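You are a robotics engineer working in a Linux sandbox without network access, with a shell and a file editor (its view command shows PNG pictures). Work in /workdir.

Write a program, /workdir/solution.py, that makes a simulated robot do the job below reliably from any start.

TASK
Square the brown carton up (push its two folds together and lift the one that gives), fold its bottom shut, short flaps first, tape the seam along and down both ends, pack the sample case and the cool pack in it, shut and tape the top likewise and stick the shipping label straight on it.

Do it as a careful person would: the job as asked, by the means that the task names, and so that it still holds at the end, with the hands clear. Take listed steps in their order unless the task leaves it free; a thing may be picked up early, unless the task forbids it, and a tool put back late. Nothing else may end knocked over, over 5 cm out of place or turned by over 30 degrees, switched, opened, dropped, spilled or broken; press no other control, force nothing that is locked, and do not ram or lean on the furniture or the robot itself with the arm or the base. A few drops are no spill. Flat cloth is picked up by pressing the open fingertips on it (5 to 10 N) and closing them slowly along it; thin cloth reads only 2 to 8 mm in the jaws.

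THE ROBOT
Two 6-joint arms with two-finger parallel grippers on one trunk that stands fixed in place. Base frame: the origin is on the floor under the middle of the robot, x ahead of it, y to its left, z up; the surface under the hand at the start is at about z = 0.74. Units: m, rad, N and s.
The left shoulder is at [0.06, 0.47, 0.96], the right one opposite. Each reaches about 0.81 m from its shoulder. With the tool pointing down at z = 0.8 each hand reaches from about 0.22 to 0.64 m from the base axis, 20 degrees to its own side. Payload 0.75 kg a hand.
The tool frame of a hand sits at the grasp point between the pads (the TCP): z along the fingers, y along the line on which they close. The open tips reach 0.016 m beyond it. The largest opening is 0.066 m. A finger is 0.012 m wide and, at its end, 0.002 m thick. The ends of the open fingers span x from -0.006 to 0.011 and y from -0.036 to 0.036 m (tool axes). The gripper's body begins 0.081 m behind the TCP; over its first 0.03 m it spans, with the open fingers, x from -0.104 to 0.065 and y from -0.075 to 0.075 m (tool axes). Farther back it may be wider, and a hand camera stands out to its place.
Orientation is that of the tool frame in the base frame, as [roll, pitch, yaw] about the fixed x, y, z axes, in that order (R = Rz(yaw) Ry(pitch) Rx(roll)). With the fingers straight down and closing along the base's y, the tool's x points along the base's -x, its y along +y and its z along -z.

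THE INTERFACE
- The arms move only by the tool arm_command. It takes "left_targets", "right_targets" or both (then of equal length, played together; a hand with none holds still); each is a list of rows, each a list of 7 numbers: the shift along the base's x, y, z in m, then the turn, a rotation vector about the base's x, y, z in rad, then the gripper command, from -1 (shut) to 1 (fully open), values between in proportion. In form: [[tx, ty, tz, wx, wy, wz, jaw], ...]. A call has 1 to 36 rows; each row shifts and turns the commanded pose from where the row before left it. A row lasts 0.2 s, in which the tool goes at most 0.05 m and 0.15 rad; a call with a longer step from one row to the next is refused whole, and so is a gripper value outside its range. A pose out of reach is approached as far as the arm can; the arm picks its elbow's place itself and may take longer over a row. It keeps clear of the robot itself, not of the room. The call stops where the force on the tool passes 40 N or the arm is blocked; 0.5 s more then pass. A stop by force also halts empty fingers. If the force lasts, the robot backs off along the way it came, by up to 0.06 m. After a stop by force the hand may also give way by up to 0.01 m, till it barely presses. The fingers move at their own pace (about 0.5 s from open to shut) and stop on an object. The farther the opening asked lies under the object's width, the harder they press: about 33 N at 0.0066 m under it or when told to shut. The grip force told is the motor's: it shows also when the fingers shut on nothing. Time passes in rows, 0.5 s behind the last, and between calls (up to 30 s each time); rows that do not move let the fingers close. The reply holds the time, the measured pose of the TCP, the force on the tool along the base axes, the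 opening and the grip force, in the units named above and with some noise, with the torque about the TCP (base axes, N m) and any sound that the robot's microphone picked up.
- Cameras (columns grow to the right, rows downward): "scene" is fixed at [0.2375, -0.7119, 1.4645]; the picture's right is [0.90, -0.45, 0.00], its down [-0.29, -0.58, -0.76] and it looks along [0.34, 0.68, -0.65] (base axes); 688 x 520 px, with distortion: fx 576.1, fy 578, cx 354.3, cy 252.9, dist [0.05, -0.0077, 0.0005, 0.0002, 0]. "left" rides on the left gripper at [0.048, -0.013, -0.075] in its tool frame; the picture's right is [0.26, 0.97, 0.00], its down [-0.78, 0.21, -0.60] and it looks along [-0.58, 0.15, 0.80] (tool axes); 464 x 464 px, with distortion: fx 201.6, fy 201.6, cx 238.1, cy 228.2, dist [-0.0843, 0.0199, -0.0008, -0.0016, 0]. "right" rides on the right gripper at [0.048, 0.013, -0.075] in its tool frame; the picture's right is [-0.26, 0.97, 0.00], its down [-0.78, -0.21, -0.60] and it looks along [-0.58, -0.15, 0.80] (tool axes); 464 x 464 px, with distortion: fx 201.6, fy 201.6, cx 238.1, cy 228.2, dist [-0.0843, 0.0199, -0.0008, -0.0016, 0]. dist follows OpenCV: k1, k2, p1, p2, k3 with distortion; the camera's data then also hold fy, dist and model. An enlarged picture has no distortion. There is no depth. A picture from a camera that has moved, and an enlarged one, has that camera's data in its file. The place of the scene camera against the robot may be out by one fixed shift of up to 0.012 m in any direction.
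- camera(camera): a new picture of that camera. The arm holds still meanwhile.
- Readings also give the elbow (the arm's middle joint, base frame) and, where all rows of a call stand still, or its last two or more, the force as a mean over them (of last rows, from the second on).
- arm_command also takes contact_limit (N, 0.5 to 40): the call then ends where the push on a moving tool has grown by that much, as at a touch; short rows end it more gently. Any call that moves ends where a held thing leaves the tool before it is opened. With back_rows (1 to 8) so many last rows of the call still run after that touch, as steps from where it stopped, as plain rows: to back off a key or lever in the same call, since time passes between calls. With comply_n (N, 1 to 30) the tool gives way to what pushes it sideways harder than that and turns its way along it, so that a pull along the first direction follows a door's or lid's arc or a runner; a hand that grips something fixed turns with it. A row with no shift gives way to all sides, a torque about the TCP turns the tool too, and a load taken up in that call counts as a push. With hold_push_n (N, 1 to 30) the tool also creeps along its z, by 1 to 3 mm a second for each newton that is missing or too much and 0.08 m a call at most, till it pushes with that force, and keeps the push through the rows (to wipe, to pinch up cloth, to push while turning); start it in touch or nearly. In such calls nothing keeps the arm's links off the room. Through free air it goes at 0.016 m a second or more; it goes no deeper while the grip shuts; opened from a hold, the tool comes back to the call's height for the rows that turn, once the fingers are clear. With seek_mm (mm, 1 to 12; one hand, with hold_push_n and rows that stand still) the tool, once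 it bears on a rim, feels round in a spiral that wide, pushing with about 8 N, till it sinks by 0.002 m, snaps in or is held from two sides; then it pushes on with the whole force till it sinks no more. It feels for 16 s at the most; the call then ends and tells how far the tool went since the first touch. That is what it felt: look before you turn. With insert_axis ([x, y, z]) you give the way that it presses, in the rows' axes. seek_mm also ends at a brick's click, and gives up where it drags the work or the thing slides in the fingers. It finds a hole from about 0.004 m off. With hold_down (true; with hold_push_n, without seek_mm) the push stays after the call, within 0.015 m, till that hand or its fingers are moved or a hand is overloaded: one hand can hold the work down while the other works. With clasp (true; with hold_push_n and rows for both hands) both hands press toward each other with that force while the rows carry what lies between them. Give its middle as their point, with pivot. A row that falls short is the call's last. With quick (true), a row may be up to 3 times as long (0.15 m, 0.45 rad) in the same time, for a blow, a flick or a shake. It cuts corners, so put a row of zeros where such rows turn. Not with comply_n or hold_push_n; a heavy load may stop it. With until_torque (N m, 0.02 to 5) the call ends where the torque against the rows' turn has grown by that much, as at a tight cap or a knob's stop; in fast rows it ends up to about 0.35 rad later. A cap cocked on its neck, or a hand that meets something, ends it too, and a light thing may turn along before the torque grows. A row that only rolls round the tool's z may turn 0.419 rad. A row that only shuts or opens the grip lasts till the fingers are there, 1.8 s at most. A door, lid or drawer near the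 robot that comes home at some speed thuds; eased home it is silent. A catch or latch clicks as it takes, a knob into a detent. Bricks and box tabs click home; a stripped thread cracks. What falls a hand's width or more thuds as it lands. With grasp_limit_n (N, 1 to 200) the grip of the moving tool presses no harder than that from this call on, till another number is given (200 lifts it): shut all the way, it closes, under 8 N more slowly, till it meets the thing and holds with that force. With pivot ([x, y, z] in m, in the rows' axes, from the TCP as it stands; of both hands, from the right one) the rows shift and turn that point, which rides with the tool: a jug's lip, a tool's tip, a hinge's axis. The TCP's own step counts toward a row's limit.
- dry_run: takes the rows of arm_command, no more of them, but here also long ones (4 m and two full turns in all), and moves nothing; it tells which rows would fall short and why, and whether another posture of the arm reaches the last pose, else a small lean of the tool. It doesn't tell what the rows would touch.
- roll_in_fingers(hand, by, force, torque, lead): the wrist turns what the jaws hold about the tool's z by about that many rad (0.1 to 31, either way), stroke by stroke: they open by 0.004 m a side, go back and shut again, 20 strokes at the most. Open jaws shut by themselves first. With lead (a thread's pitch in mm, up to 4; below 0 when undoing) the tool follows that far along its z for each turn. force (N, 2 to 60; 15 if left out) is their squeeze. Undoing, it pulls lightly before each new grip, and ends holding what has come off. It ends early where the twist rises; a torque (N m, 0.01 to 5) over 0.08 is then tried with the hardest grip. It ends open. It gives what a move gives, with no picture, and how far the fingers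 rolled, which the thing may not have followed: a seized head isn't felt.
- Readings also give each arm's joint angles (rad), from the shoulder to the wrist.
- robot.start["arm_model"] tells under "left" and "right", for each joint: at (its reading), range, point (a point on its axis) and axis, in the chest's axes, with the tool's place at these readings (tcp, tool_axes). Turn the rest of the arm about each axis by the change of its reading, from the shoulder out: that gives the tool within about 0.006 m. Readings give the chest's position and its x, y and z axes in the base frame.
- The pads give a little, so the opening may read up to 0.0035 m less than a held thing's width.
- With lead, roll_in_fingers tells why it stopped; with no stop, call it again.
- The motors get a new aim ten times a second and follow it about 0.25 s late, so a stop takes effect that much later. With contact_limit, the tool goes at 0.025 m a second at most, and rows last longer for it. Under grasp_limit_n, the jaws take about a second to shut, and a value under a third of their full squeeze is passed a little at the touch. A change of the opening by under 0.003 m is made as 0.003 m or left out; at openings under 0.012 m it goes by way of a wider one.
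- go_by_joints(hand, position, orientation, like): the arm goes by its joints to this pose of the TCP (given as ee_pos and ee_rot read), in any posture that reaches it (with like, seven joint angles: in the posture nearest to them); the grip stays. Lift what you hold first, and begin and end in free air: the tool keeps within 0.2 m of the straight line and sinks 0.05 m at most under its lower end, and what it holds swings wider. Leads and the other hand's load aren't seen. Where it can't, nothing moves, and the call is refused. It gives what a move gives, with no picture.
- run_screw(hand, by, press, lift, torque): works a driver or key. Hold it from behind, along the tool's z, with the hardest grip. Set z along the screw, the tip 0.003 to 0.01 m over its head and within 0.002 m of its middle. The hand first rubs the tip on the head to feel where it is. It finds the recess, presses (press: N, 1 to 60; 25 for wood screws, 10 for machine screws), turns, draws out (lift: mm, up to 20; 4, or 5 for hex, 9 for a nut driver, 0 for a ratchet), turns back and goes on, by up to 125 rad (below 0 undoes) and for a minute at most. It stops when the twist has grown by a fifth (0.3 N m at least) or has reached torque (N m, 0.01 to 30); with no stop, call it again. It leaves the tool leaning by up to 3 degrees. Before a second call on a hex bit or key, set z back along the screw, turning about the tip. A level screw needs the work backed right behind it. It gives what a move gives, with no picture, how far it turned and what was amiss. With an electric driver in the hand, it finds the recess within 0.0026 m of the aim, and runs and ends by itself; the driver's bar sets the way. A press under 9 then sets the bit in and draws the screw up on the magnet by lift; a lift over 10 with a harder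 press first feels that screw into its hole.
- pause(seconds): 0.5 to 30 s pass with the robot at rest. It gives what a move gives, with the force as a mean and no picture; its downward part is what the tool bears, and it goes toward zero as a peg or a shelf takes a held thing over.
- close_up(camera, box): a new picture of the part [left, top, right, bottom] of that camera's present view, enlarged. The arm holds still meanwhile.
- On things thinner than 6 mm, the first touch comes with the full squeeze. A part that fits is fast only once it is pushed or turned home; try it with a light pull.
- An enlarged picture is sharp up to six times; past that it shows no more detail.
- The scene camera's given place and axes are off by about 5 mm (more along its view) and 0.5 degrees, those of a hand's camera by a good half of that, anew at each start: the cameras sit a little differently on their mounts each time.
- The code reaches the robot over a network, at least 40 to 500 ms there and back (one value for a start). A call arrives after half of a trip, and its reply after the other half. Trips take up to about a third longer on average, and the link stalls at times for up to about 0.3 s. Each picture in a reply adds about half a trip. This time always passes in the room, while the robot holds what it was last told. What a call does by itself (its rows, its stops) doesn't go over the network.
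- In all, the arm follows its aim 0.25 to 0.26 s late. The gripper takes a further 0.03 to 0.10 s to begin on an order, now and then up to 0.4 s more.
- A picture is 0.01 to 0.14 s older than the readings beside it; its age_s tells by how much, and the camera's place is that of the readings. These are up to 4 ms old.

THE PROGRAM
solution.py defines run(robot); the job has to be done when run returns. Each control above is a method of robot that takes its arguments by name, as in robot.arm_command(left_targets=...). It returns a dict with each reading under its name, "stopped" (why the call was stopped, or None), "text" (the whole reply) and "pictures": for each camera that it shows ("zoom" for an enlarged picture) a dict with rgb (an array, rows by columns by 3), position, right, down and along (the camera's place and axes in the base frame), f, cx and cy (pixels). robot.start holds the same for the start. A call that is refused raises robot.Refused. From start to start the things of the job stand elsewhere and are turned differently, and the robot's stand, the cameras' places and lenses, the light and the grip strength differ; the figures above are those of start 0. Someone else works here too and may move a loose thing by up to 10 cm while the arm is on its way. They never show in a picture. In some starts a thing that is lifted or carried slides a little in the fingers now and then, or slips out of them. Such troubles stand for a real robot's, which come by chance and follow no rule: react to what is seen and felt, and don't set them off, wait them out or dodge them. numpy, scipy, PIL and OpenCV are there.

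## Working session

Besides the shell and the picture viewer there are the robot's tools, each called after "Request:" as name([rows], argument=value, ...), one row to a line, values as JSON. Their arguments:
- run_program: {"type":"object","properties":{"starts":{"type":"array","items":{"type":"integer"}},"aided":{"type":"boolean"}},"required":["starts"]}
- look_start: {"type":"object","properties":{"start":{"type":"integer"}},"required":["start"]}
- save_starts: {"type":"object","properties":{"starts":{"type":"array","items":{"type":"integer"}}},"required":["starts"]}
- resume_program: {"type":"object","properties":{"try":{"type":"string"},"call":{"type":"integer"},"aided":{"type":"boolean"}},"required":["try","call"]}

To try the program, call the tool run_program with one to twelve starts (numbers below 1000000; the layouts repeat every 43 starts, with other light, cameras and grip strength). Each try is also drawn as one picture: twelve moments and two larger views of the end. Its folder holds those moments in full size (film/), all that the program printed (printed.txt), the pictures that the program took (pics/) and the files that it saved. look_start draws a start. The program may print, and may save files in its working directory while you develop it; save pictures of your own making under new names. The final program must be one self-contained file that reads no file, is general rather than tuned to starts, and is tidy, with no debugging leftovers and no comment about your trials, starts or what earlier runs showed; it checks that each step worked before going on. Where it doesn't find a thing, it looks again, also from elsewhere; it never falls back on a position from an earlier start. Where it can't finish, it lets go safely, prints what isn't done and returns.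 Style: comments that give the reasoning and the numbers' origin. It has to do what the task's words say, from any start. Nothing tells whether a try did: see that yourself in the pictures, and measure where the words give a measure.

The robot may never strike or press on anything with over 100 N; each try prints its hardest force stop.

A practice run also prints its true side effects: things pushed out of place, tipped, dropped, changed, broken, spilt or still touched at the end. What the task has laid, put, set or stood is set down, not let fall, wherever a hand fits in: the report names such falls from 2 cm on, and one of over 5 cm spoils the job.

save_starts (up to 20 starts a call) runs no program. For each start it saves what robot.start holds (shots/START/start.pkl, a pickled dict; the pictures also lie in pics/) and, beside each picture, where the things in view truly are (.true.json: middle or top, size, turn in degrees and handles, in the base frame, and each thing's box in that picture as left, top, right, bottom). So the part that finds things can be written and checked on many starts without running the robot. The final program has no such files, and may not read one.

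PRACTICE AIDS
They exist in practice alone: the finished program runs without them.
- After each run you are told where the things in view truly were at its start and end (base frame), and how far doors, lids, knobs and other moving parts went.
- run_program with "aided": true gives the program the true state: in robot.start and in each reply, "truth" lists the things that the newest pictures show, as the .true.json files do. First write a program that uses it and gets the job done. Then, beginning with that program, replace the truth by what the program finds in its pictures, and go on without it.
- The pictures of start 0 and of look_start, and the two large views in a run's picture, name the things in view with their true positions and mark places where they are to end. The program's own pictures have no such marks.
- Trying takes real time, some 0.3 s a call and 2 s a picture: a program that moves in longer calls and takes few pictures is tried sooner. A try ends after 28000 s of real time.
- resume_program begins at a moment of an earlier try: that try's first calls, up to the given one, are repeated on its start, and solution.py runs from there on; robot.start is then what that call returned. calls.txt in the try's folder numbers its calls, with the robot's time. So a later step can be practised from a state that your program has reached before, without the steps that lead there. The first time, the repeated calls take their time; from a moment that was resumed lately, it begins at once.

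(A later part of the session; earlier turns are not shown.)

Request:
run_program(starts=[1105,1094,1090,1100,1101,1102,1107,1108,1111], aided=true)

```text
start 1105: the program ran to its end; ended at 1273 s after 784 calls; force stops 0; side effects: none; picture: runs/095_start1105/film.png
truly, at the start (base frame, m): brown carton middle [0.418, -0.065, 0.742], turned -62.0 degrees; sample case middle [0.382, 0.33, 0.771], turned 25.0 degrees; brown carton inside top [0.379, -0.086, 0.816], turned -62.0 degrees; cool pack middle [0.426, 0.236, 0.761], turned 25.0 degrees; shipping label middle [0.606, 0.228, 0.815], turned -68.0 degrees; brown carton left bottom flap middle [0.329, -0.076, 0.748], turned to 0.0 degrees (shut 90.0, open 0.0); brown carton left wall middle [0.403, -0.036, 0.748], turned to 2.0 degrees (shut 90.0, open 0.0); brown carton front bottom flap middle [0.341, -0.107, 0.742], turned to 0.0 degrees (shut 90.0, open 0.0); cold goods tray middle [0.404, 0.283, 0.748], turned 25.0 degrees; brown carton left top flap middle [0.476, 0.004, 0.748], turned to 0.0 degrees (shut 90.0, open 0.0); brown carton front top flap middle [0.495, -0.023, 0.742], turned to 0.0 degrees (shut 90.0, open 0.0); brown carton back bottom flap middle [0.41, -0.234, 0.751], turned to 0.0 degrees (shut 90.0, open 0.0); brown carton back wall middle [0.487, -0.192, 0.751], turned to 178.0 degrees (shut 90.0, open 0.0); label feeder middle [0.63, 0.238, 0.777], turned -68.0 degrees; brown carton back top flap middle [0.564, -0.15, 0.751], turned to 0.0 degrees (shut 90.0, open 0.0); red tape gun middle [0.461, -0.391, 0.769], turned -4.0 degrees
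truly, at the end (base frame, m): brown carton middle [0.383, -0.224, 0.792], turned 177.0 degrees; shipping label middle [0.384, -0.128, 0.845], turned -94.0 degrees; brown carton front top flap middle [0.385, -0.187, 0.843], turned to 90.2 degrees (shut 90.0, open 0.0); brown carton right top flap middle [0.315, -0.144, 0.839], turned to 90.0 degrees (shut 90.0, open 0.0); red tape gun middle [0.447, -0.386, 0.769], turned 0.0 degrees; brown carton left top flap middle [0.454, -0.155, 0.839], turned to 90.0 degrees (shut 90.0, open 0.0); brown carton back top flap middle [0.384, -0.112, 0.843], turned to 90.3 degrees (shut 90.0, open 0.0); brown carton right wall middle [0.278, -0.143, 0.792], turned to 87.9 degrees (shut 90.0, open 0.0); cold goods tray middle [0.404, 0.283, 0.748], turned 25.0 degrees; brown carton back wall middle [0.386, -0.075, 0.792], turned to 92.1 degrees (shut 90.0, open 0.0); brown carton right bottom flap middle [0.315, -0.144, 0.745], turned to 89.7 degrees (shut 90.0, open 0.0); brown carton left wall middle [0.491, -0.155, 0.792], turned to 87.9 degrees (shut 90.0, open 0.0); label feeder middle [0.63, 0.237, 0.777], turned -68.0 degrees
truly, parts that move: brown carton left bottom flap turns from 90 (shut) to 0 (open) degrees: 0 at the start, 0 to 153.4 on the way, 89.7 at the end; brown carton left wall turns from 90 (shut) to 0 (open) degrees: 2 at the start, 2 to 135 on the way, 87.9 at the end; brown carton front bottom flap turns from 90 (shut) to 0 (open) degrees: 0 at the start, -2.2 to 90.4 on the way, 90 at the end; brown carton left top flap turns from 90 (shut) to 0 (open) degrees: 0 at the start, 0 to 148.4 on the way, 90 at the end; brown carton front top flap turns from 90 (shut) to 0 (open) degrees: 0 at the start, -70.9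 to 90.4 on the way, 90.2 at the end; brown carton back bottom flap turns from 90 (shut) to 0 (open) degrees: 0 at the start, 0 to 90.5 on the way, 90 at the end; brown carton back wall turns from 90 (shut) to 0 (open) degrees: 178 at the start, 45 to 178 on the way, 92.1 at the end; brown carton back top flap turns from 90 (shut) to 0 (open) degrees: 0 at the start, -74.2 to 90.4 on the way, 90.3 at the end

start 1094: the program ran to its end; ended at 1138 s after 721 calls; force stops 0; side effects: none; picture: runs/095_start1094/film.png
truly, at the start (base frame, m): brown carton middle [0.333, 0.041, 0.742], turned -102.0 degrees; sample case middle [0.341, 0.344, 0.771], turned 9.0 degrees; brown carton inside top [0.29, 0.05, 0.816], turned -102.0 degrees; cool pack middle [0.358, 0.242, 0.761], turned 9.0 degrees; shipping label middle [0.556, 0.227, 0.815], turned -105.0 degrees; brown carton back wall middle [0.303, -0.101, 0.751], turned to 178.0 degrees (shut 90.0, open 0.0); brown carton left wall middle [0.34, 0.072, 0.748], turned to 2.0 degrees (shut 90.0, open 0.0); brown carton front top flap middle [0.419, 0.022, 0.742], turned to 0.0 degrees (shut 90.0, open 0.0); brown carton left top flap middle [0.422, 0.055, 0.748], turned to 0.0 degrees (shut 90.0, open 0.0); brown carton back top flap middle [0.389, -0.119, 0.751], turned to 0.0 degrees (shut 90.0, open 0.0); cold goods tray middle [0.35, 0.293, 0.748], turned 9.0 degrees; brown carton front bottom flap middle [0.248, 0.059, 0.742], turned to 0.0 degrees (shut 90.0, open 0.0); brown carton left bottom flap middle [0.258, 0.09, 0.748], turned to 0.0 degrees (shut 90.0, open 0.0); brown carton back bottom flap middle [0.218, -0.083, 0.751], turned to 0.0 degrees (shut 90.0, open 0.0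); label feeder middle [0.581, 0.22, 0.777], turned -105.0 degrees; teal scrub top middle [0.734, 0.479, 0.781], its own corners (two of the hem, then the upper outer ends) [[0.62, 0.485, 0.742], [0.751, 0.504, 0.741], [0.634, 0.378, 0.746], [0.663, 0.548, 0.741]], the middle of its top edge [0.867, 0.452, 0.743], 13% lying open
truly, at the end (base frame, m): brown carton middle [0.301, -0.335, 0.792], turned 167.0 degrees; sample case middle [0.293, -0.287, 0.774], turned 167.0 degrees; brown carton inside top [0.318, -0.263, 0.748], turned 167.0 degrees; cool pack middle [0.313, -0.224, 0.764], turned 168.0 degrees; shipping label middle [0.556, 0.227, 0.815], turned -105.0 degrees; brown carton front top flap middle [0.308, -0.307, 0.866], turned to 52.2 degrees (shut 90.0, open 0.0); brown carton left top flap middle [0.383, -0.279, 0.84], turned to 88.7 degrees (shut 90.0, open 0.0); brown carton right top flap middle [0.248, -0.244, 0.842], turned to 85.1 degrees (shut 90.0, open 0.0); brown carton back top flap middle [0.335, -0.165, 0.87], turned to -42.3 degrees (shut 90.0, open 0.0); brown carton left wall middle [0.419, -0.286, 0.792], turned to 87.4 degrees (shut 90.0, open 0.0); brown carton right wall middle [0.211, -0.237, 0.792], turned to 87.4 degrees (shut 90.0, open 0.0); brown carton back wall middle [0.329, -0.189, 0.792], turned to 92.6 degrees (shut 90.0, open 0.0); brown carton front bottom flap middle [0.31, -0.299, 0.742], turned to 90.0 degrees (shut 90.0, open 0.0); brown carton left bottom flap middle [0.383, -0.279, 0.745], turned to 89.7 degrees (shut 90.0, open 0.0); red tape gun middle [0.407, -0.441, 0.769], turned -23.0 degrees; brown carton right bottom flap middle [0.248, -0.244, 0.745], turned to 89.7 degrees (shut 90.0, open 0.0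)
truly, parts that move: brown carton back wall turns from 90 (shut) to 0 (open) degrees: 178 at the start, 45 to 178 on the way, 92.6 at the end; brown carton left wall turns from 90 (shut) to 0 (open) degrees: 2 at the start, 2 to 135 on the way, 87.4 at the end; brown carton front top flap turns from 90 (shut) to 0 (open) degrees: 0 at the start, -66.1 to 90.3 on the way, 52.2 at the end; brown carton left top flap turns from 90 (shut) to 0 (open) degrees: 0 at the start, 0 to 143.9 on the way, 88.7 at the end; brown carton back top flap turns from 90 (shut) to 0 (open) degrees: 0 at the start, -74.8 to 3.8 on the way, -42.3 at the end; brown carton front bottom flap turns from 90 (shut) to 0 (open) degrees: 0 at the start, -2.1 to 90.4 on the way, 90 at the end; brown carton left bottom flap turns from 90 (shut) to 0 (open) degrees: 0 at the start, 0 to 152.5 on the way, 89.7 at the end; brown carton back bottom flap turns from 90 (shut) to 0 (open) degrees: 0 at the start, 0 to 90.4 on the way, 90 at the end

start 1090: the program ran to its end; ended at 1410 s after 787 calls; force stops 0; side effects: none; picture: runs/095_start1090/film.png
truly, at the start (base frame, m): brown carton middle [0.417, -0.128, 0.742], turned -90.0 degrees; sample case middle [0.375, 0.153, 0.771], turned -1.0 degrees; brown carton inside top [0.372, -0.128, 0.816], turned -90.0 degrees; cool pack middle [0.373, 0.049, 0.761], turned -1.0 degrees; shipping label middle [0.586, 0.09, 0.815], turned -90.0 degrees; brown carton back top flap middle [0.505, -0.273, 0.751], turned to 0.0 degrees (shut 90.0, open 0.0); brown carton back wall middle [0.417, -0.273, 0.751], turned to 178.0 degrees (shut 90.0, open 0.0); brown carton back bottom flap middle [0.329, -0.273, 0.751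], turned to 0.0 degrees (shut 90.0, open 0.0); red tape gun middle [0.457, -0.5, 0.769], turned 0.0 degrees; brown carton front top flap middle [0.505, -0.128, 0.742], turned to 0.0 degrees (shut 90.0, open 0.0); cold goods tray middle [0.374, 0.101, 0.748], turned -1.0 degrees; brown carton left top flap middle [0.501, -0.095, 0.748], turned to 0.0 degrees (shut 90.0, open 0.0); brown carton left wall middle [0.417, -0.095, 0.748], turned to 2.0 degrees (shut 90.0, open 0.0); brown carton front bottom flap middle [0.329, -0.128, 0.742], turned to 0.0 degrees (shut 90.0, open 0.0); brown carton left bottom flap middle [0.333, -0.095, 0.748], turned to 0.0 degrees (shut 90.0, open 0.0); carton leaflet middle [0.807, -0.26, 0.873], turned -90.0 degrees
truly, at the end (base frame, m): brown carton middle [0.386, -0.216, 0.792], turned 177.0 degrees; shipping label middle [0.392, -0.119, 0.845], turned -92.0 degrees; brown carton front top flap middle [0.388, -0.179, 0.843], turned to 90.1 degrees (shut 90.0, open 0.0); brown carton right top flap middle [0.317, -0.137, 0.839], turned to 90.0 degrees (shut 90.0, open 0.0); cold goods tray middle [0.374, 0.101, 0.748], turned -1.0 degrees; brown carton left top flap middle [0.456, -0.147, 0.839], turned to 90.0 degrees (shut 90.0, open 0.0); brown carton back top flap middle [0.385, -0.104, 0.843], turned to 90.3 degrees (shut 90.0, open 0.0); brown carton right wall middle [0.28, -0.137, 0.792], turned to 87.4 degrees (shut 90.0, open 0.0); red tape gun middle [0.442, -0.496, 0.769], turned 5.0 degrees; brown carton front bottom flap middle [0.388, -0.179, 0.742], turned to 90.0 degrees (shut 90.0, open 0.0); brown carton back wall middle [0.387, -0.067, 0.792], turned to 92.6 degrees (shut 90.0, open 0.0); brown carton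 right bottom flap middle [0.317, -0.137, 0.745], turned to 89.7 degrees (shut 90.0, open 0.0); brown carton left wall middle [0.493, -0.147, 0.792], turned to 87.4 degrees (shut 90.0, open 0.0); label feeder middle [0.612, 0.09, 0.777], turned -90.0 degrees
truly, parts that move: brown carton back top flap turns from 90 (shut) to 0 (open) degrees: 0 at the start, -70.8 to 90.3 on the way, 90.3 at the end; brown carton back wall turns from 90 (shut) to 0 (open) degrees: 178 at the start, 45.3 to 178 on the way, 92.6 at the end; brown carton back bottom flap turns from 90 (shut) to 0 (open) degrees: 0 at the start, 0 to 90.4 on the way, 90 at the end; brown carton front top flap turns from 90 (shut) to 0 (open) degrees: 0 at the start, -70 to 90.4 on the way, 90.1 at the end; brown carton left top flap turns from 90 (shut) to 0 (open) degrees: 0 at the start, 0 to 145.4 on the way, 90 at the end; brown carton left wall turns from 90 (shut) to 0 (open) degrees: 2 at the start, 2 to 134.7 on the way, 87.4 at the end; brown carton front bottom flap turns from 90 (shut) to 0 (open) degrees: 0 at the start, -2 to 90.5 on the way, 90 at the end; brown carton left bottom flap turns from 90 (shut) to 0 (open) degrees: 0 at the start, 0 to 153.9 on the way, 89.7 at the end

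start 1100: the program ran to its end; ended at 1202 s after 764 calls; force stops 0; side effects: none; picture: runs/095_start1100/film.png
truly, at the start (base frame, m): brown carton middle [0.367, -0.078, 0.742], turned -90.0 degrees; sample case middle [0.38, 0.214, 0.771], turned -172.0 degrees; brown carton inside top [0.322, -0.078, 0.816], turned -90.0 degrees; cool pack middle [0.366, 0.316, 0.761], turned -172.0 degrees; shipping label middle [0.536, 0.14, 0.815], turned -90.0 degrees; cold goods tray middle [0.373, 0.265, 0.748], turned -172.0 degrees; brown carton left bottom flap middle [0.283, -0.045, 0.748], turned to 0.0 degrees (shut 90.0, open 0.0); label feeder middle [0.562, 0.14, 0.777], turned -90.0 degrees; brown carton front bottom flap middle [0.279, -0.078, 0.742], turned to 0.0 degrees (shut 90.0, open 0.0); brown carton left wall middle [0.367, -0.045, 0.748], turned to 2.0 degrees (shut 90.0, open 0.0); brown carton back bottom flap middle [0.279, -0.223, 0.751], turned to 0.0 degrees (shut 90.0, open 0.0); brown carton back wall middle [0.367, -0.223, 0.751], turned to 178.0 degrees (shut 90.0, open 0.0); brown carton left top flap middle [0.451, -0.045, 0.748], turned to 0.0 degrees (shut 90.0, open 0.0); brown carton front top flap middle [0.455, -0.078, 0.742], turned to 0.0 degrees (shut 90.0, open 0.0); brown carton back top flap middle [0.455, -0.223, 0.751], turned to 0.0 degrees (shut 90.0, open 0.0)
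truly, at the end (base frame, m): brown carton middle [0.389, -0.225, 0.792], turned 179.0 degrees; cool pack middle [0.379, -0.113, 0.764], turned -2.0 degrees; shipping label middle [0.536, 0.14, 0.815], turned -90.0 degrees; brown carton front top flap middle [0.39, -0.195, 0.865], turned to 53.3 degrees (shut 90.0, open 0.0); brown carton right top flap middle [0.32, -0.148, 0.841], turned to 87.7 degrees (shut 90.0, open 0.0); red tape gun middle [0.374, -0.447, 0.769], turned 6.0 degrees; cold goods tray middle [0.373, 0.265, 0.748], turned -172.0 degrees; brown carton back top flap middle [0.39, -0.105, 0.865], turned to 52.7 degrees (shut 90.0, open 0.0); brown carton right wall middle [0.283, -0.148, 0.792], turned to 89.1 degrees (shut 90.0, open 0.0); brown carton left top flap middle [0.46, -0.153, 0.841], turned to 87.7 degrees (shut 90.0, open 0.0); brown carton right bottom flap middle [0.32, -0.148, 0.745], turned to 89.7 degrees (shut 90.0, open 0.0); brown carton back wall middle [0.391, -0.076, 0.792], turned to 90.9 degrees (shut 90.0, open 0.0); label feeder middle [0.562, 0.14, 0.777], turned -90.0 degrees; brown carton left wall middle [0.497, -0.153, 0.792], turned to 89.1 degrees (shut 90.0, open 0.0); brown carton left bottom flap middle [0.46, -0.153, 0.745], turned to 89.7 degrees (shut 90.0, open 0.0); brown carton back bottom flap middle [0.39, -0.113, 0.742], turned to 90.1 degrees (shut 90.0, open 0.0)
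truly, parts that move: brown carton left bottom flap turns from 90 (shut) to 0 (open) degrees: 0 at the start, 0 to 155.1 on the way, 89.7 at the end; brown carton front bottom flap turns from 90 (shut) to 0 (open) degrees: 0 at the start, -2 to 90.5 on the way, 90.1 at the end; brown carton left wall turns from 90 (shut) to 0 (open) degrees: 2 at the start, 2 to 135 on the way, 89.1 at the end; brown carton back bottom flap turns from 90 (shut) to 0 (open) degrees: 0 at the start, 0 to 90.4 on the way, 90.1 at the end; brown carton back wall turns from 90 (shut) to 0 (open) degrees: 178 at the start, 45 to 178 on the way, 90.9 at the end; brown carton left top flap turns from 90 (shut) to 0 (open) degrees: 0 at the start, 0 to 138.1 on the way, 87.7 at the end; brown carton front top flap turns from 90 (shut) to 0 (open) degrees: 0 at the start, -67.5 to 90.6 on the way, 53.3 at the end; brown carton back top flap turns from 90 (shut) to 0 (open) degrees: 0 at the start, -65.9 to 90.5 on the way, 52.7 at the end

start 1101: the program ran to its end; ended at 1346 s after 825 calls; force stops 0; side effects: none; picture: runs/095_start1101/film.png
truly, at the start (base frame, m): sample case middle [0.462, 0.11, 0.771], turned -89.0 degrees; brown carton inside top [0.356, -0.121, 0.816], turned -97.0 degrees; cool pack middle [0.358, 0.108, 0.761], turned -89.0 degrees; shipping label middle [0.598, 0.146, 0.815], turned -108.0 degrees; brown carton left bottom flap middle [0.322, -0.084, 0.748], turned to 0.0 degrees (shut 90.0, open 0.0); brown carton front bottom flap middle [0.314, -0.116, 0.742], turned to 0.0 degrees (shut 90.0, open 0.0); brown carton back bottom flap middle [0.295, -0.26, 0.751], turned to 0.0 degrees (shut 90.0, open 0.0); brown carton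 left wall middle [0.405, -0.095, 0.748], turned to 2.0 degrees (shut 90.0, open 0.0); cold goods tray middle [0.41, 0.109, 0.748], turned -89.0 degrees; brown carton back wall middle [0.382, -0.271, 0.751], turned to 178.0 degrees (shut 90.0, open 0.0); brown carton left top flap middle [0.488, -0.106, 0.748], turned to 0.0 degrees (shut 90.0, open 0.0); brown carton front top flap middle [0.487, -0.139, 0.742], turned to 0.0 degrees (shut 90.0, open 0.0); brown carton back top flap middle [0.468, -0.282, 0.751], turned to 0.0 degrees (shut 90.0, open 0.0)
truly, at the end (base frame, m): brown carton middle [0.381, -0.224, 0.792], turned 176.0 degrees; shipping label middle [0.382, -0.129, 0.845], turned -95.0 degrees; brown carton front top flap middle [0.383, -0.188, 0.843], turned to 90.2 degrees (shut 90.0, open 0.0); brown carton right top flap middle [0.313, -0.144, 0.839], turned to 89.9 degrees (shut 90.0, open 0.0); brown carton left top flap middle [0.452, -0.156, 0.839], turned to 89.9 degrees (shut 90.0, open 0.0); brown carton back top flap middle [0.382, -0.113, 0.843], turned to 90.2 degrees (shut 90.0, open 0.0); brown carton right wall middle [0.276, -0.143, 0.792], turned to 87.3 degrees (shut 90.0, open 0.0); cold goods tray middle [0.41, 0.109, 0.748], turned -89.0 degrees; red tape gun middle [0.416, -0.519, 0.769], turned 8.0 degrees; brown carton right bottom flap middle [0.313, -0.144, 0.745], turned to 89.7 degrees (shut 90.0, open 0.0); brown carton left wall middle [0.489, -0.157, 0.792], turned to 87.3 degrees (shut 90.0, open 0.0); brown carton back wall middle [0.384, -0.076, 0.792], turned to 92.7 degrees (shut 90.0, open 0.0); brown carton back bottom flap middle [0.382, -0.113, 0.742], turned to 90.0 degrees (shut 90.0, open 0.0); label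 feeder middle [0.623, 0.138, 0.777], turned -108.0 degrees
truly, parts that move: brown carton left bottom flap turns from 90 (shut) to 0 (open) degrees: 0 at the start, 0 to 156 on the way, 89.7 at the end; brown carton front bottom flap turns from 90 (shut) to 0 (open) degrees: 0 at the start, -1.9 to 90.5 on the way, 90 at the end; brown carton back bottom flap turns from 90 (shut) to 0 (open) degrees: 0 at the start, 0 to 90.4 on the way, 90 at the end; brown carton left wall turns from 90 (shut) to 0 (open) degrees: 2 at the start, 2 to 135 on the way, 87.3 at the end; brown carton back wall turns from 90 (shut) to 0 (open) degrees: 178 at the start, 45 to 178 on the way, 92.7 at the end; brown carton left top flap turns from 90 (shut) to 0 (open) degrees: 0 at the start, 0 to 147.7 on the way, 89.9 at the end; brown carton front top flap turns from 90 (shut) to 0 (open) degrees: 0 at the start, -67.3 to 90.3 on the way, 90.2 at the end; brown carton back top flap turns from 90 (shut) to 0 (open) degrees: 0 at the start, -76.8 to 90.3 on the way, 90.2 at the end

start 1102: the program ran to its end; ended at 1248 s after 799 calls; force stops 0; side effects: none; picture: runs/095_start1102/film.png
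truly, at the start (base frame, m): brown carton middle [0.367, -0.028, 0.742], turned -90.0 degrees; sample case middle [0.363, 0.244, 0.771], turned 169.0 degrees; brown carton inside top [0.322, -0.028, 0.816], turned -90.0 degrees; cool pack middle [0.383, 0.346, 0.761], turned 169.0 degrees; shipping label middle [0.536, 0.19, 0.815], turned -90.0 degrees; brown carton left wall middle [0.367, 0.005, 0.748], turned to 2.0 degrees (shut 90.0, open 0.0); brown carton left bottom flap middle [0.283, 0.005, 0.748], turned to 0.0 degrees (shut 90.0, open 0.0); brown carton front bottom flap middle [0.279, -0.028, 0.742], turned to 0.0 degrees (shut 90.0, open 0.0); brown carton left top flap middle [0.451, 0.005, 0.748], turned to 0.0 degrees (shut 90.0, open 0.0); brown carton front top flap middle [0.455, -0.028, 0.742], turned to 0.0 degrees (shut 90.0, open 0.0); brown carton back wall middle [0.367, -0.173, 0.751], turned to 178.0 degrees (shut 90.0, open 0.0); brown carton back bottom flap middle [0.279, -0.173, 0.751], turned to 0.0 degrees (shut 90.0, open 0.0); brown carton back top flap middle [0.455, -0.173, 0.751], turned to 0.0 degrees (shut 90.0, open 0.0); cold goods tray middle [0.373, 0.295, 0.748], turned 169.0 degrees; label feeder middle [0.562, 0.19, 0.777], turned -90.0 degrees; teal scrub top middle [0.734, 0.479, 0.781], its own corners (two of the hem, then the upper outer ends) [[0.62, 0.486, 0.742], [0.751, 0.504, 0.741], [0.634, 0.378, 0.746], [0.663, 0.549, 0.741]], the middle of its top edge [0.867, 0.452, 0.743], 13% lying open
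truly, at the end (base frame, m): brown carton middle [0.383, -0.218, 0.792], turned 176.0 degrees; shipping label middle [0.386, -0.123, 0.845], turned -95.0 degrees; brown carton front top flap middle [0.385, -0.181, 0.843], turned to 90.2 degrees (shut 90.0, open 0.0); brown carton right top flap middle [0.315, -0.138, 0.839], turned to 90.0 degrees (shut 90.0, open 0.0); red tape gun middle [0.392, -0.397, 0.769], turned 5.0 degrees; brown carton left top flap middle [0.454, -0.15, 0.839], turned to 90.0 degrees (shut 90.0, open 0.0); brown carton back top flap middle [0.384, -0.107, 0.843], turned to 90.3 degrees (shut 90.0, open 0.0); brown carton right wall middle [0.278, -0.137, 0.792], turned to 87.6 degrees (shut 90.0, open 0.0); cold goods tray middle [0.373, 0.295, 0.748], turned 169.0 degrees; brown carton right bottom flap middle [0.315, -0.138, 0.745], turned to 89.7 degrees (shut 90.0, open 0.0); brown carton back wall middle [0.387, -0.07, 0.792], turned to 92.4 degrees (shut 90.0, open 0.0); brown carton left wall middle [0.491, -0.151, 0.792], turned to 87.6 degrees (shut 90.0, open 0.0); label feeder middle [0.562, 0.19, 0.777], turned -90.0 degrees
truly, parts that move: brown carton left wall turns from 90 (shut) to 0 (open) degrees: 2 at the start, 2 to 135 on the way, 87.6 at the end; brown carton left bottom flap turns from 90 (shut) to 0 (open) degrees: 0 at the start, 0 to 153.8 on the way, 89.7 at the end; brown carton front bottom flap turns from 90 (shut) to 0 (open) degrees: 0 at the start, -2.2 to 90.5 on the way, 90 at the end; brown carton left top flap turns from 90 (shut) to 0 (open) degrees: 0 at the start, 0 to 147 on the way, 90 at the end; brown carton front top flap turns from 90 (shut) to 0 (open) degrees: 0 at the start, -66 to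 90.4 on the way, 90.2 at the end; brown carton back wall turns from 90 (shut) to 0 (open) degrees: 178 at the start, 45 to 178 on the way, 92.4 at the end; brown carton back bottom flap turns from 90 (shut) to 0 (open) degrees: 0 at the start, 0 to 90.5 on the way, 90 at the end; brown carton back top flap turns from 90 (shut) to 0 (open) degrees: 0 at the start, -76.2 to 90.4 on the way, 90.3 at the end

start 1107: the program ran to its end; ended at 1224 s after 789 calls; force stops 0; side effects: none; picture: runs/095_start1107/film.png
truly, at the start (base frame, m): brown carton middle [0.395, -0.075, 0.742], turned -63.0 degrees; sample case middle [0.419, 0.179, 0.771], turned -96.0 degrees; brown carton inside top [0.356, -0.095, 0.816], turned -63.0 degrees; cool pack middle [0.315, 0.19, 0.761], turned -96.0 degrees; shipping label middle [0.552, 0.142, 0.815], turned -71.0 degrees; cold goods tray middle [0.367, 0.185, 0.748], turned -96.0 degrees; brown carton left bottom flap middle [0.306, -0.083, 0.748], turned to 0.0 degrees (shut 90.0, open 0.0); brown carton front bottom flap middle [0.317, -0.114, 0.742], turned to 0.0 degrees (shut 90.0, open 0.0); brown carton left wall middle [0.381, -0.046, 0.748], turned to 2.0 degrees (shut 90.0, open 0.0); brown carton back bottom flap middle [0.382, -0.244, 0.751], turned to 0.0 degrees (shut 90.0, open 0.0); brown carton back wall middle [0.46, -0.204, 0.751], turned to 178.0 degrees (shut 90.0, open 0.0); label feeder middle [0.576, 0.151, 0.777], turned -71.0 degrees; brown carton left top flap middle [0.456, -0.008, 0.748], turned to 0.0 degrees (shut 90.0, open 0.0); brown carton front top flap middle [0.474, -0.036, 0.742], turned to 0.0 degrees (shut 90.0, open 0.0); brown carton back top flap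 middle [0.539, -0.165, 0.751], turned to 0.0 degrees (shut 90.0, open 0.0); red tape gun middle [0.41, -0.435, 0.769], turned -14.0 degrees
truly, at the end (base frame, m): brown carton middle [0.383, -0.219, 0.792], turned 176.0 degrees; cool pack middle [0.374, -0.107, 0.764], turned -3.0 degrees; shipping label middle [0.388, -0.117, 0.845], turned -93.0 degrees; brown carton front top flap middle [0.385, -0.182, 0.843], turned to 90.2 degrees (shut 90.0, open 0.0); brown carton right top flap middle [0.315, -0.138, 0.839], turned to 90.0 degrees (shut 90.0, open 0.0); red tape gun middle [0.395, -0.428, 0.769], turned -11.0 degrees; cold goods tray middle [0.367, 0.185, 0.748], turned -96.0 degrees; brown carton left top flap middle [0.454, -0.151, 0.839], turned to 90.0 degrees (shut 90.0, open 0.0); brown carton back top flap middle [0.384, -0.107, 0.843], turned to 90.3 degrees (shut 90.0, open 0.0); brown carton right wall middle [0.278, -0.137, 0.792], turned to 87.3 degrees (shut 90.0, open 0.0); brown carton back wall middle [0.387, -0.07, 0.792], turned to 92.7 degrees (shut 90.0, open 0.0); brown carton right bottom flap middle [0.315, -0.138, 0.745], turned to 89.7 degrees (shut 90.0, open 0.0); brown carton left wall middle [0.491, -0.152, 0.792], turned to 87.3 degrees (shut 90.0, open 0.0); label feeder middle [0.576, 0.151, 0.777], turned -71.0 degrees
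truly, parts that move: brown carton left bottom flap turns from 90 (shut) to 0 (open) degrees: 0 at the start, 0 to 154.7 on the way, 89.7 at the end; brown carton front bottom flap turns from 90 (shut) to 0 (open) degrees: 0 at the start, -2 to 90.4 on the way, 90 at the end; brown carton left wall turns from 90 (shut) to 0 (open) degrees: 2 at the start, 2 to 132.8 on the way, 87.3 at the end; brown carton back bottom flap turns from 90 (shut) to 0 (open) degrees: 0 at the start, 0 to 90.4 on the way, 90 at the end; brown carton back wall turns from 90 (shut) to 0 (open) degrees: 178 at the start, 47.2 to 178 on the way, 92.7 at the end; brown carton left top flap turns from 90 (shut) to 0 (open) degrees: 0 at the start, 0 to 146.5 on the way, 90 at the end; brown carton front top flap turns from 90 (shut) to 0 (open) degrees: 0 at the start, -68.3 to 90.4 on the way, 90.2 at the end; brown carton back top flap turns from 90 (shut) to 0 (open) degrees: 0 at the start, -77.1 to 90.4 on the way, 90.3 at the end

start 1108: the program ran to its end; ended at 1249 s after 842 calls; force stops 0; side effects: none; picture: runs/095_start1108/film.png
truly, at the start (base frame, m): brown carton middle [0.342, -0.109, 0.742], turned -76.0 degrees; sample case middle [0.343, 0.149, 0.771], turned 161.0 degrees; brown carton inside top [0.298, -0.12, 0.816], turned -76.0 degrees; cool pack middle [0.377, 0.248, 0.761], turned 161.0 degrees; shipping label middle [0.553, 0.153, 0.815], turned -88.0 degrees; cold goods tray middle [0.36, 0.198, 0.748], turned 161.0 degrees; brown carton left bottom flap middle [0.253, -0.097, 0.748], turned to 0.0 degrees (shut 90.0, open 0.0); brown carton front bottom flap middle [0.257, -0.13, 0.742], turned to 0.0 degrees (shut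 90.0, open 0.0); brown carton left wall middle [0.334, -0.078, 0.748], turned to 2.0 degrees (shut 90.0, open 0.0); brown carton left top flap middle [0.415, -0.058, 0.748], turned to 0.0 degrees (shut 90.0, open 0.0); brown carton back bottom flap middle [0.291, -0.271, 0.751], turned to 0.0 degrees (shut 90.0, open 0.0); brown carton back wall middle [0.376, -0.25, 0.751], turned to 178.0 degrees (shut 90.0, open 0.0); brown carton front top flap middle [0.427, -0.089, 0.742], turned to 0.0 degrees (shut 90.0, open 0.0); label feeder middle [0.579, 0.154, 0.777], turned -88.0 degrees; brown carton back top flap middle [0.461, -0.23, 0.751], turned to 0.0 degrees (shut 90.0, open 0.0)
truly, at the end (base frame, m): brown carton middle [0.384, -0.217, 0.792], turned 176.0 degrees; shipping label middle [0.388, -0.124, 0.845], turned -95.0 degrees; brown carton front top flap middle [0.386, -0.181, 0.843], turned to 90.2 degrees (shut 90.0, open 0.0); brown carton right top flap middle [0.316, -0.137, 0.839], turned to 90.0 degrees (shut 90.0, open 0.0); cold goods tray middle [0.36, 0.198, 0.748], turned 161.0 degrees; brown carton left top flap middle [0.455, -0.149, 0.839], turned to 90.0 degrees (shut 90.0, open 0.0); brown carton back top flap middle [0.385, -0.106, 0.843], turned to 90.3 degrees (shut 90.0, open 0.0); red tape gun middle [0.431, -0.46, 0.769], turned -7.0 degrees; brown carton right wall middle [0.279, -0.136, 0.792], turned to 87.3 degrees (shut 90.0, open 0.0); brown carton front bottom flap middle [0.386, -0.181, 0.742], turned to 90.0 degrees (shut 90.0, open 0.0); brown carton back wall middle [0.387, -0.069, 0.792], turned to 92.7 degrees (shut 90.0, open 0.0); brown carton left wall middle [0.492, -0.15, 0.792], turned to 87.3 degrees (shut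 90.0, open 0.0); label feeder middle [0.579, 0.154, 0.777], turned -88.0 degrees
truly, parts that move: brown carton left bottom flap turns from 90 (shut) to 0 (open) degrees: 0 at the start, 0 to 152.4 on the way, 89.7 at the end; brown carton front bottom flap turns from 90 (shut) to 0 (open) degrees: 0 at the start, -2 to 90.4 on the way, 90 at the end; brown carton left wall turns from 90 (shut) to 0 (open) degrees: 2 at the start, 2 to 134.7 on the way, 87.3 at the end; brown carton left top flap turns from 90 (shut) to 0 (open) degrees: 0 at the start, 0 to 145.3 on the way, 90 at the end; brown carton back bottom flap turns from 90 (shut) to 0 (open) degrees: 0 at the start, 0 to 90.4 on the way, 90 at the end; brown carton back wall turns from 90 (shut) to 0 (open) degrees: 178 at the start, 45.3 to 178 on the way, 92.7 at the end; brown carton front top flap turns from 90 (shut) to 0 (open) degrees: 0 at the start, -69.5 to 90.4 on the way, 90.2 at the end; brown carton back top flap turns from 90 (shut) to 0 (open) degrees: 0 at the start, -72.5 to 90.3 on the way, 90.3 at the end

start 1111: the program ran to its end; ended at 1172 s after 785 calls; force stops 0; side effects: none; picture: runs/095_start1111/film.png
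truly, at the start (base frame, m): brown carton middle [0.375, -0.158, 0.742], turned -83.0 degrees; sample case middle [0.438, 0.145, 0.771], turned -83.0 degrees; brown carton inside top [0.33, -0.163, 0.816], turned -83.0 degrees; cool pack middle [0.335, 0.134, 0.761], turned -83.0 degrees; shipping label middle [0.585, 0.145, 0.815], turned -94.0 degrees; brown carton left wall middle [0.371, -0.125, 0.748], turned to 2.0 degrees (shut 90.0, open 0.0); brown carton back wall middle [0.391, -0.301, 0.751], turned to 178.0 degrees (shut 90.0, open 0.0); brown carton front bottom flap middle [0.288, -0.168, 0.742], turned to 0.0 degrees (shut 90.0, open 0.0); brown carton left bottom flap middle [0.288, -0.135, 0.748], turned to 0.0 degrees (shut 90.0, open 0.0); brown carton front top flap middle [0.462, -0.147, 0.742], turned to 0.0 degrees (shut 90.0, open 0.0); brown carton left top flap middle [0.454, -0.116, 0.748], turned to 0.0 degrees (shut 90.0, open 0.0); brown carton back bottom flap middle [0.304, -0.312, 0.751], turned to 0.0 degrees (shut 90.0, open 0.0); brown carton back top flap middle [0.478, -0.291, 0.751], turned to 0.0 degrees (shut 90.0, open 0.0); cold goods tray middle [0.387, 0.14, 0.748], turned -83.0 degrees; red tape gun middle [0.456, -0.518, 0.769], turned 3.0 degrees; carton leaflet middle [0.795, -0.168, 0.873], turned -91.0 degrees
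truly, at the end (base frame, m): brown carton middle [0.383, -0.225, 0.792], turned 177.0 degrees; shipping label middle [0.382, -0.13, 0.845], turned -97.0 degrees; brown carton front top flap middle [0.385, -0.189, 0.843], turned to 90.2 degrees (shut 90.0, open 0.0); brown carton right top flap middle [0.315, -0.147, 0.839], turned to 89.9 degrees (shut 90.0, open 0.0); cold goods tray middle [0.387, 0.14, 0.748], turned -83.0 degrees; brown carton left top flap middle [0.455, -0.155, 0.839], turned to 89.9 degrees (shut 90.0, open 0.0); brown carton back top flap middle [0.385, -0.114, 0.843], turned to 90.2 degrees (shut 90.0, open 0.0); brown carton right wall middle [0.278, -0.146, 0.792], turned to 88.4 degrees (shut 90.0, open 0.0); red tape gun middle [0.441, -0.51, 0.769], turned 9.0 degrees; brown carton back wall middle [0.387, -0.077, 0.792], turned to 91.6 degrees (shut 90.0, open 0.0); brown carton right bottom flap middle [0.315, -0.147, 0.745], turned to 89.7 degrees (shut 90.0, open 0.0); brown carton left wall middle [0.492, -0.156, 0.792], turned to 88.4 degrees (shut 90.0, open 0.0); label feeder middle [0.611, 0.143, 0.777], turned -94.0 degrees
truly, parts that move: brown carton left wall turns from 90 (shut) to 0 (open) degrees: 2 at the start, 2 to 134.1 on the way, 88.4 at the end; brown carton back wall turns from 90 (shut) to 0 (open) degrees: 178 at the start, 45.9 to 178 on the way, 91.6 at the end; brown carton front bottom flap turns from 90 (shut) to 0 (open) degrees: 0 at the start, -2 to 90.5 on the way, 90.1 at the end; brown carton left bottom flap turns from 90 (shut) to 0 (open) degrees: 0 at the start, 0 to 156.6 on the way, 89.7 at the end; brown carton front top flap turns from 90 (shut) to 0 (open) degrees: 0 at the start,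 -69.1 to 90.4 on the way, 90.2 at the end; brown carton left top flap turns from 90 (shut) to 0 (open) degrees: 0 at the start, 0 to 144.1 on the way, 89.9 at the end; brown carton back bottom flap turns from 90 (shut) to 0 (open) degrees: 0 at the start, 0 to 90.5 on the way, 90 at the end; brown carton back top flap turns from 90 (shut) to 0 (open) degrees: 0 at the start, -76.4 to 90.4 on the way, 90.2 at the end
```

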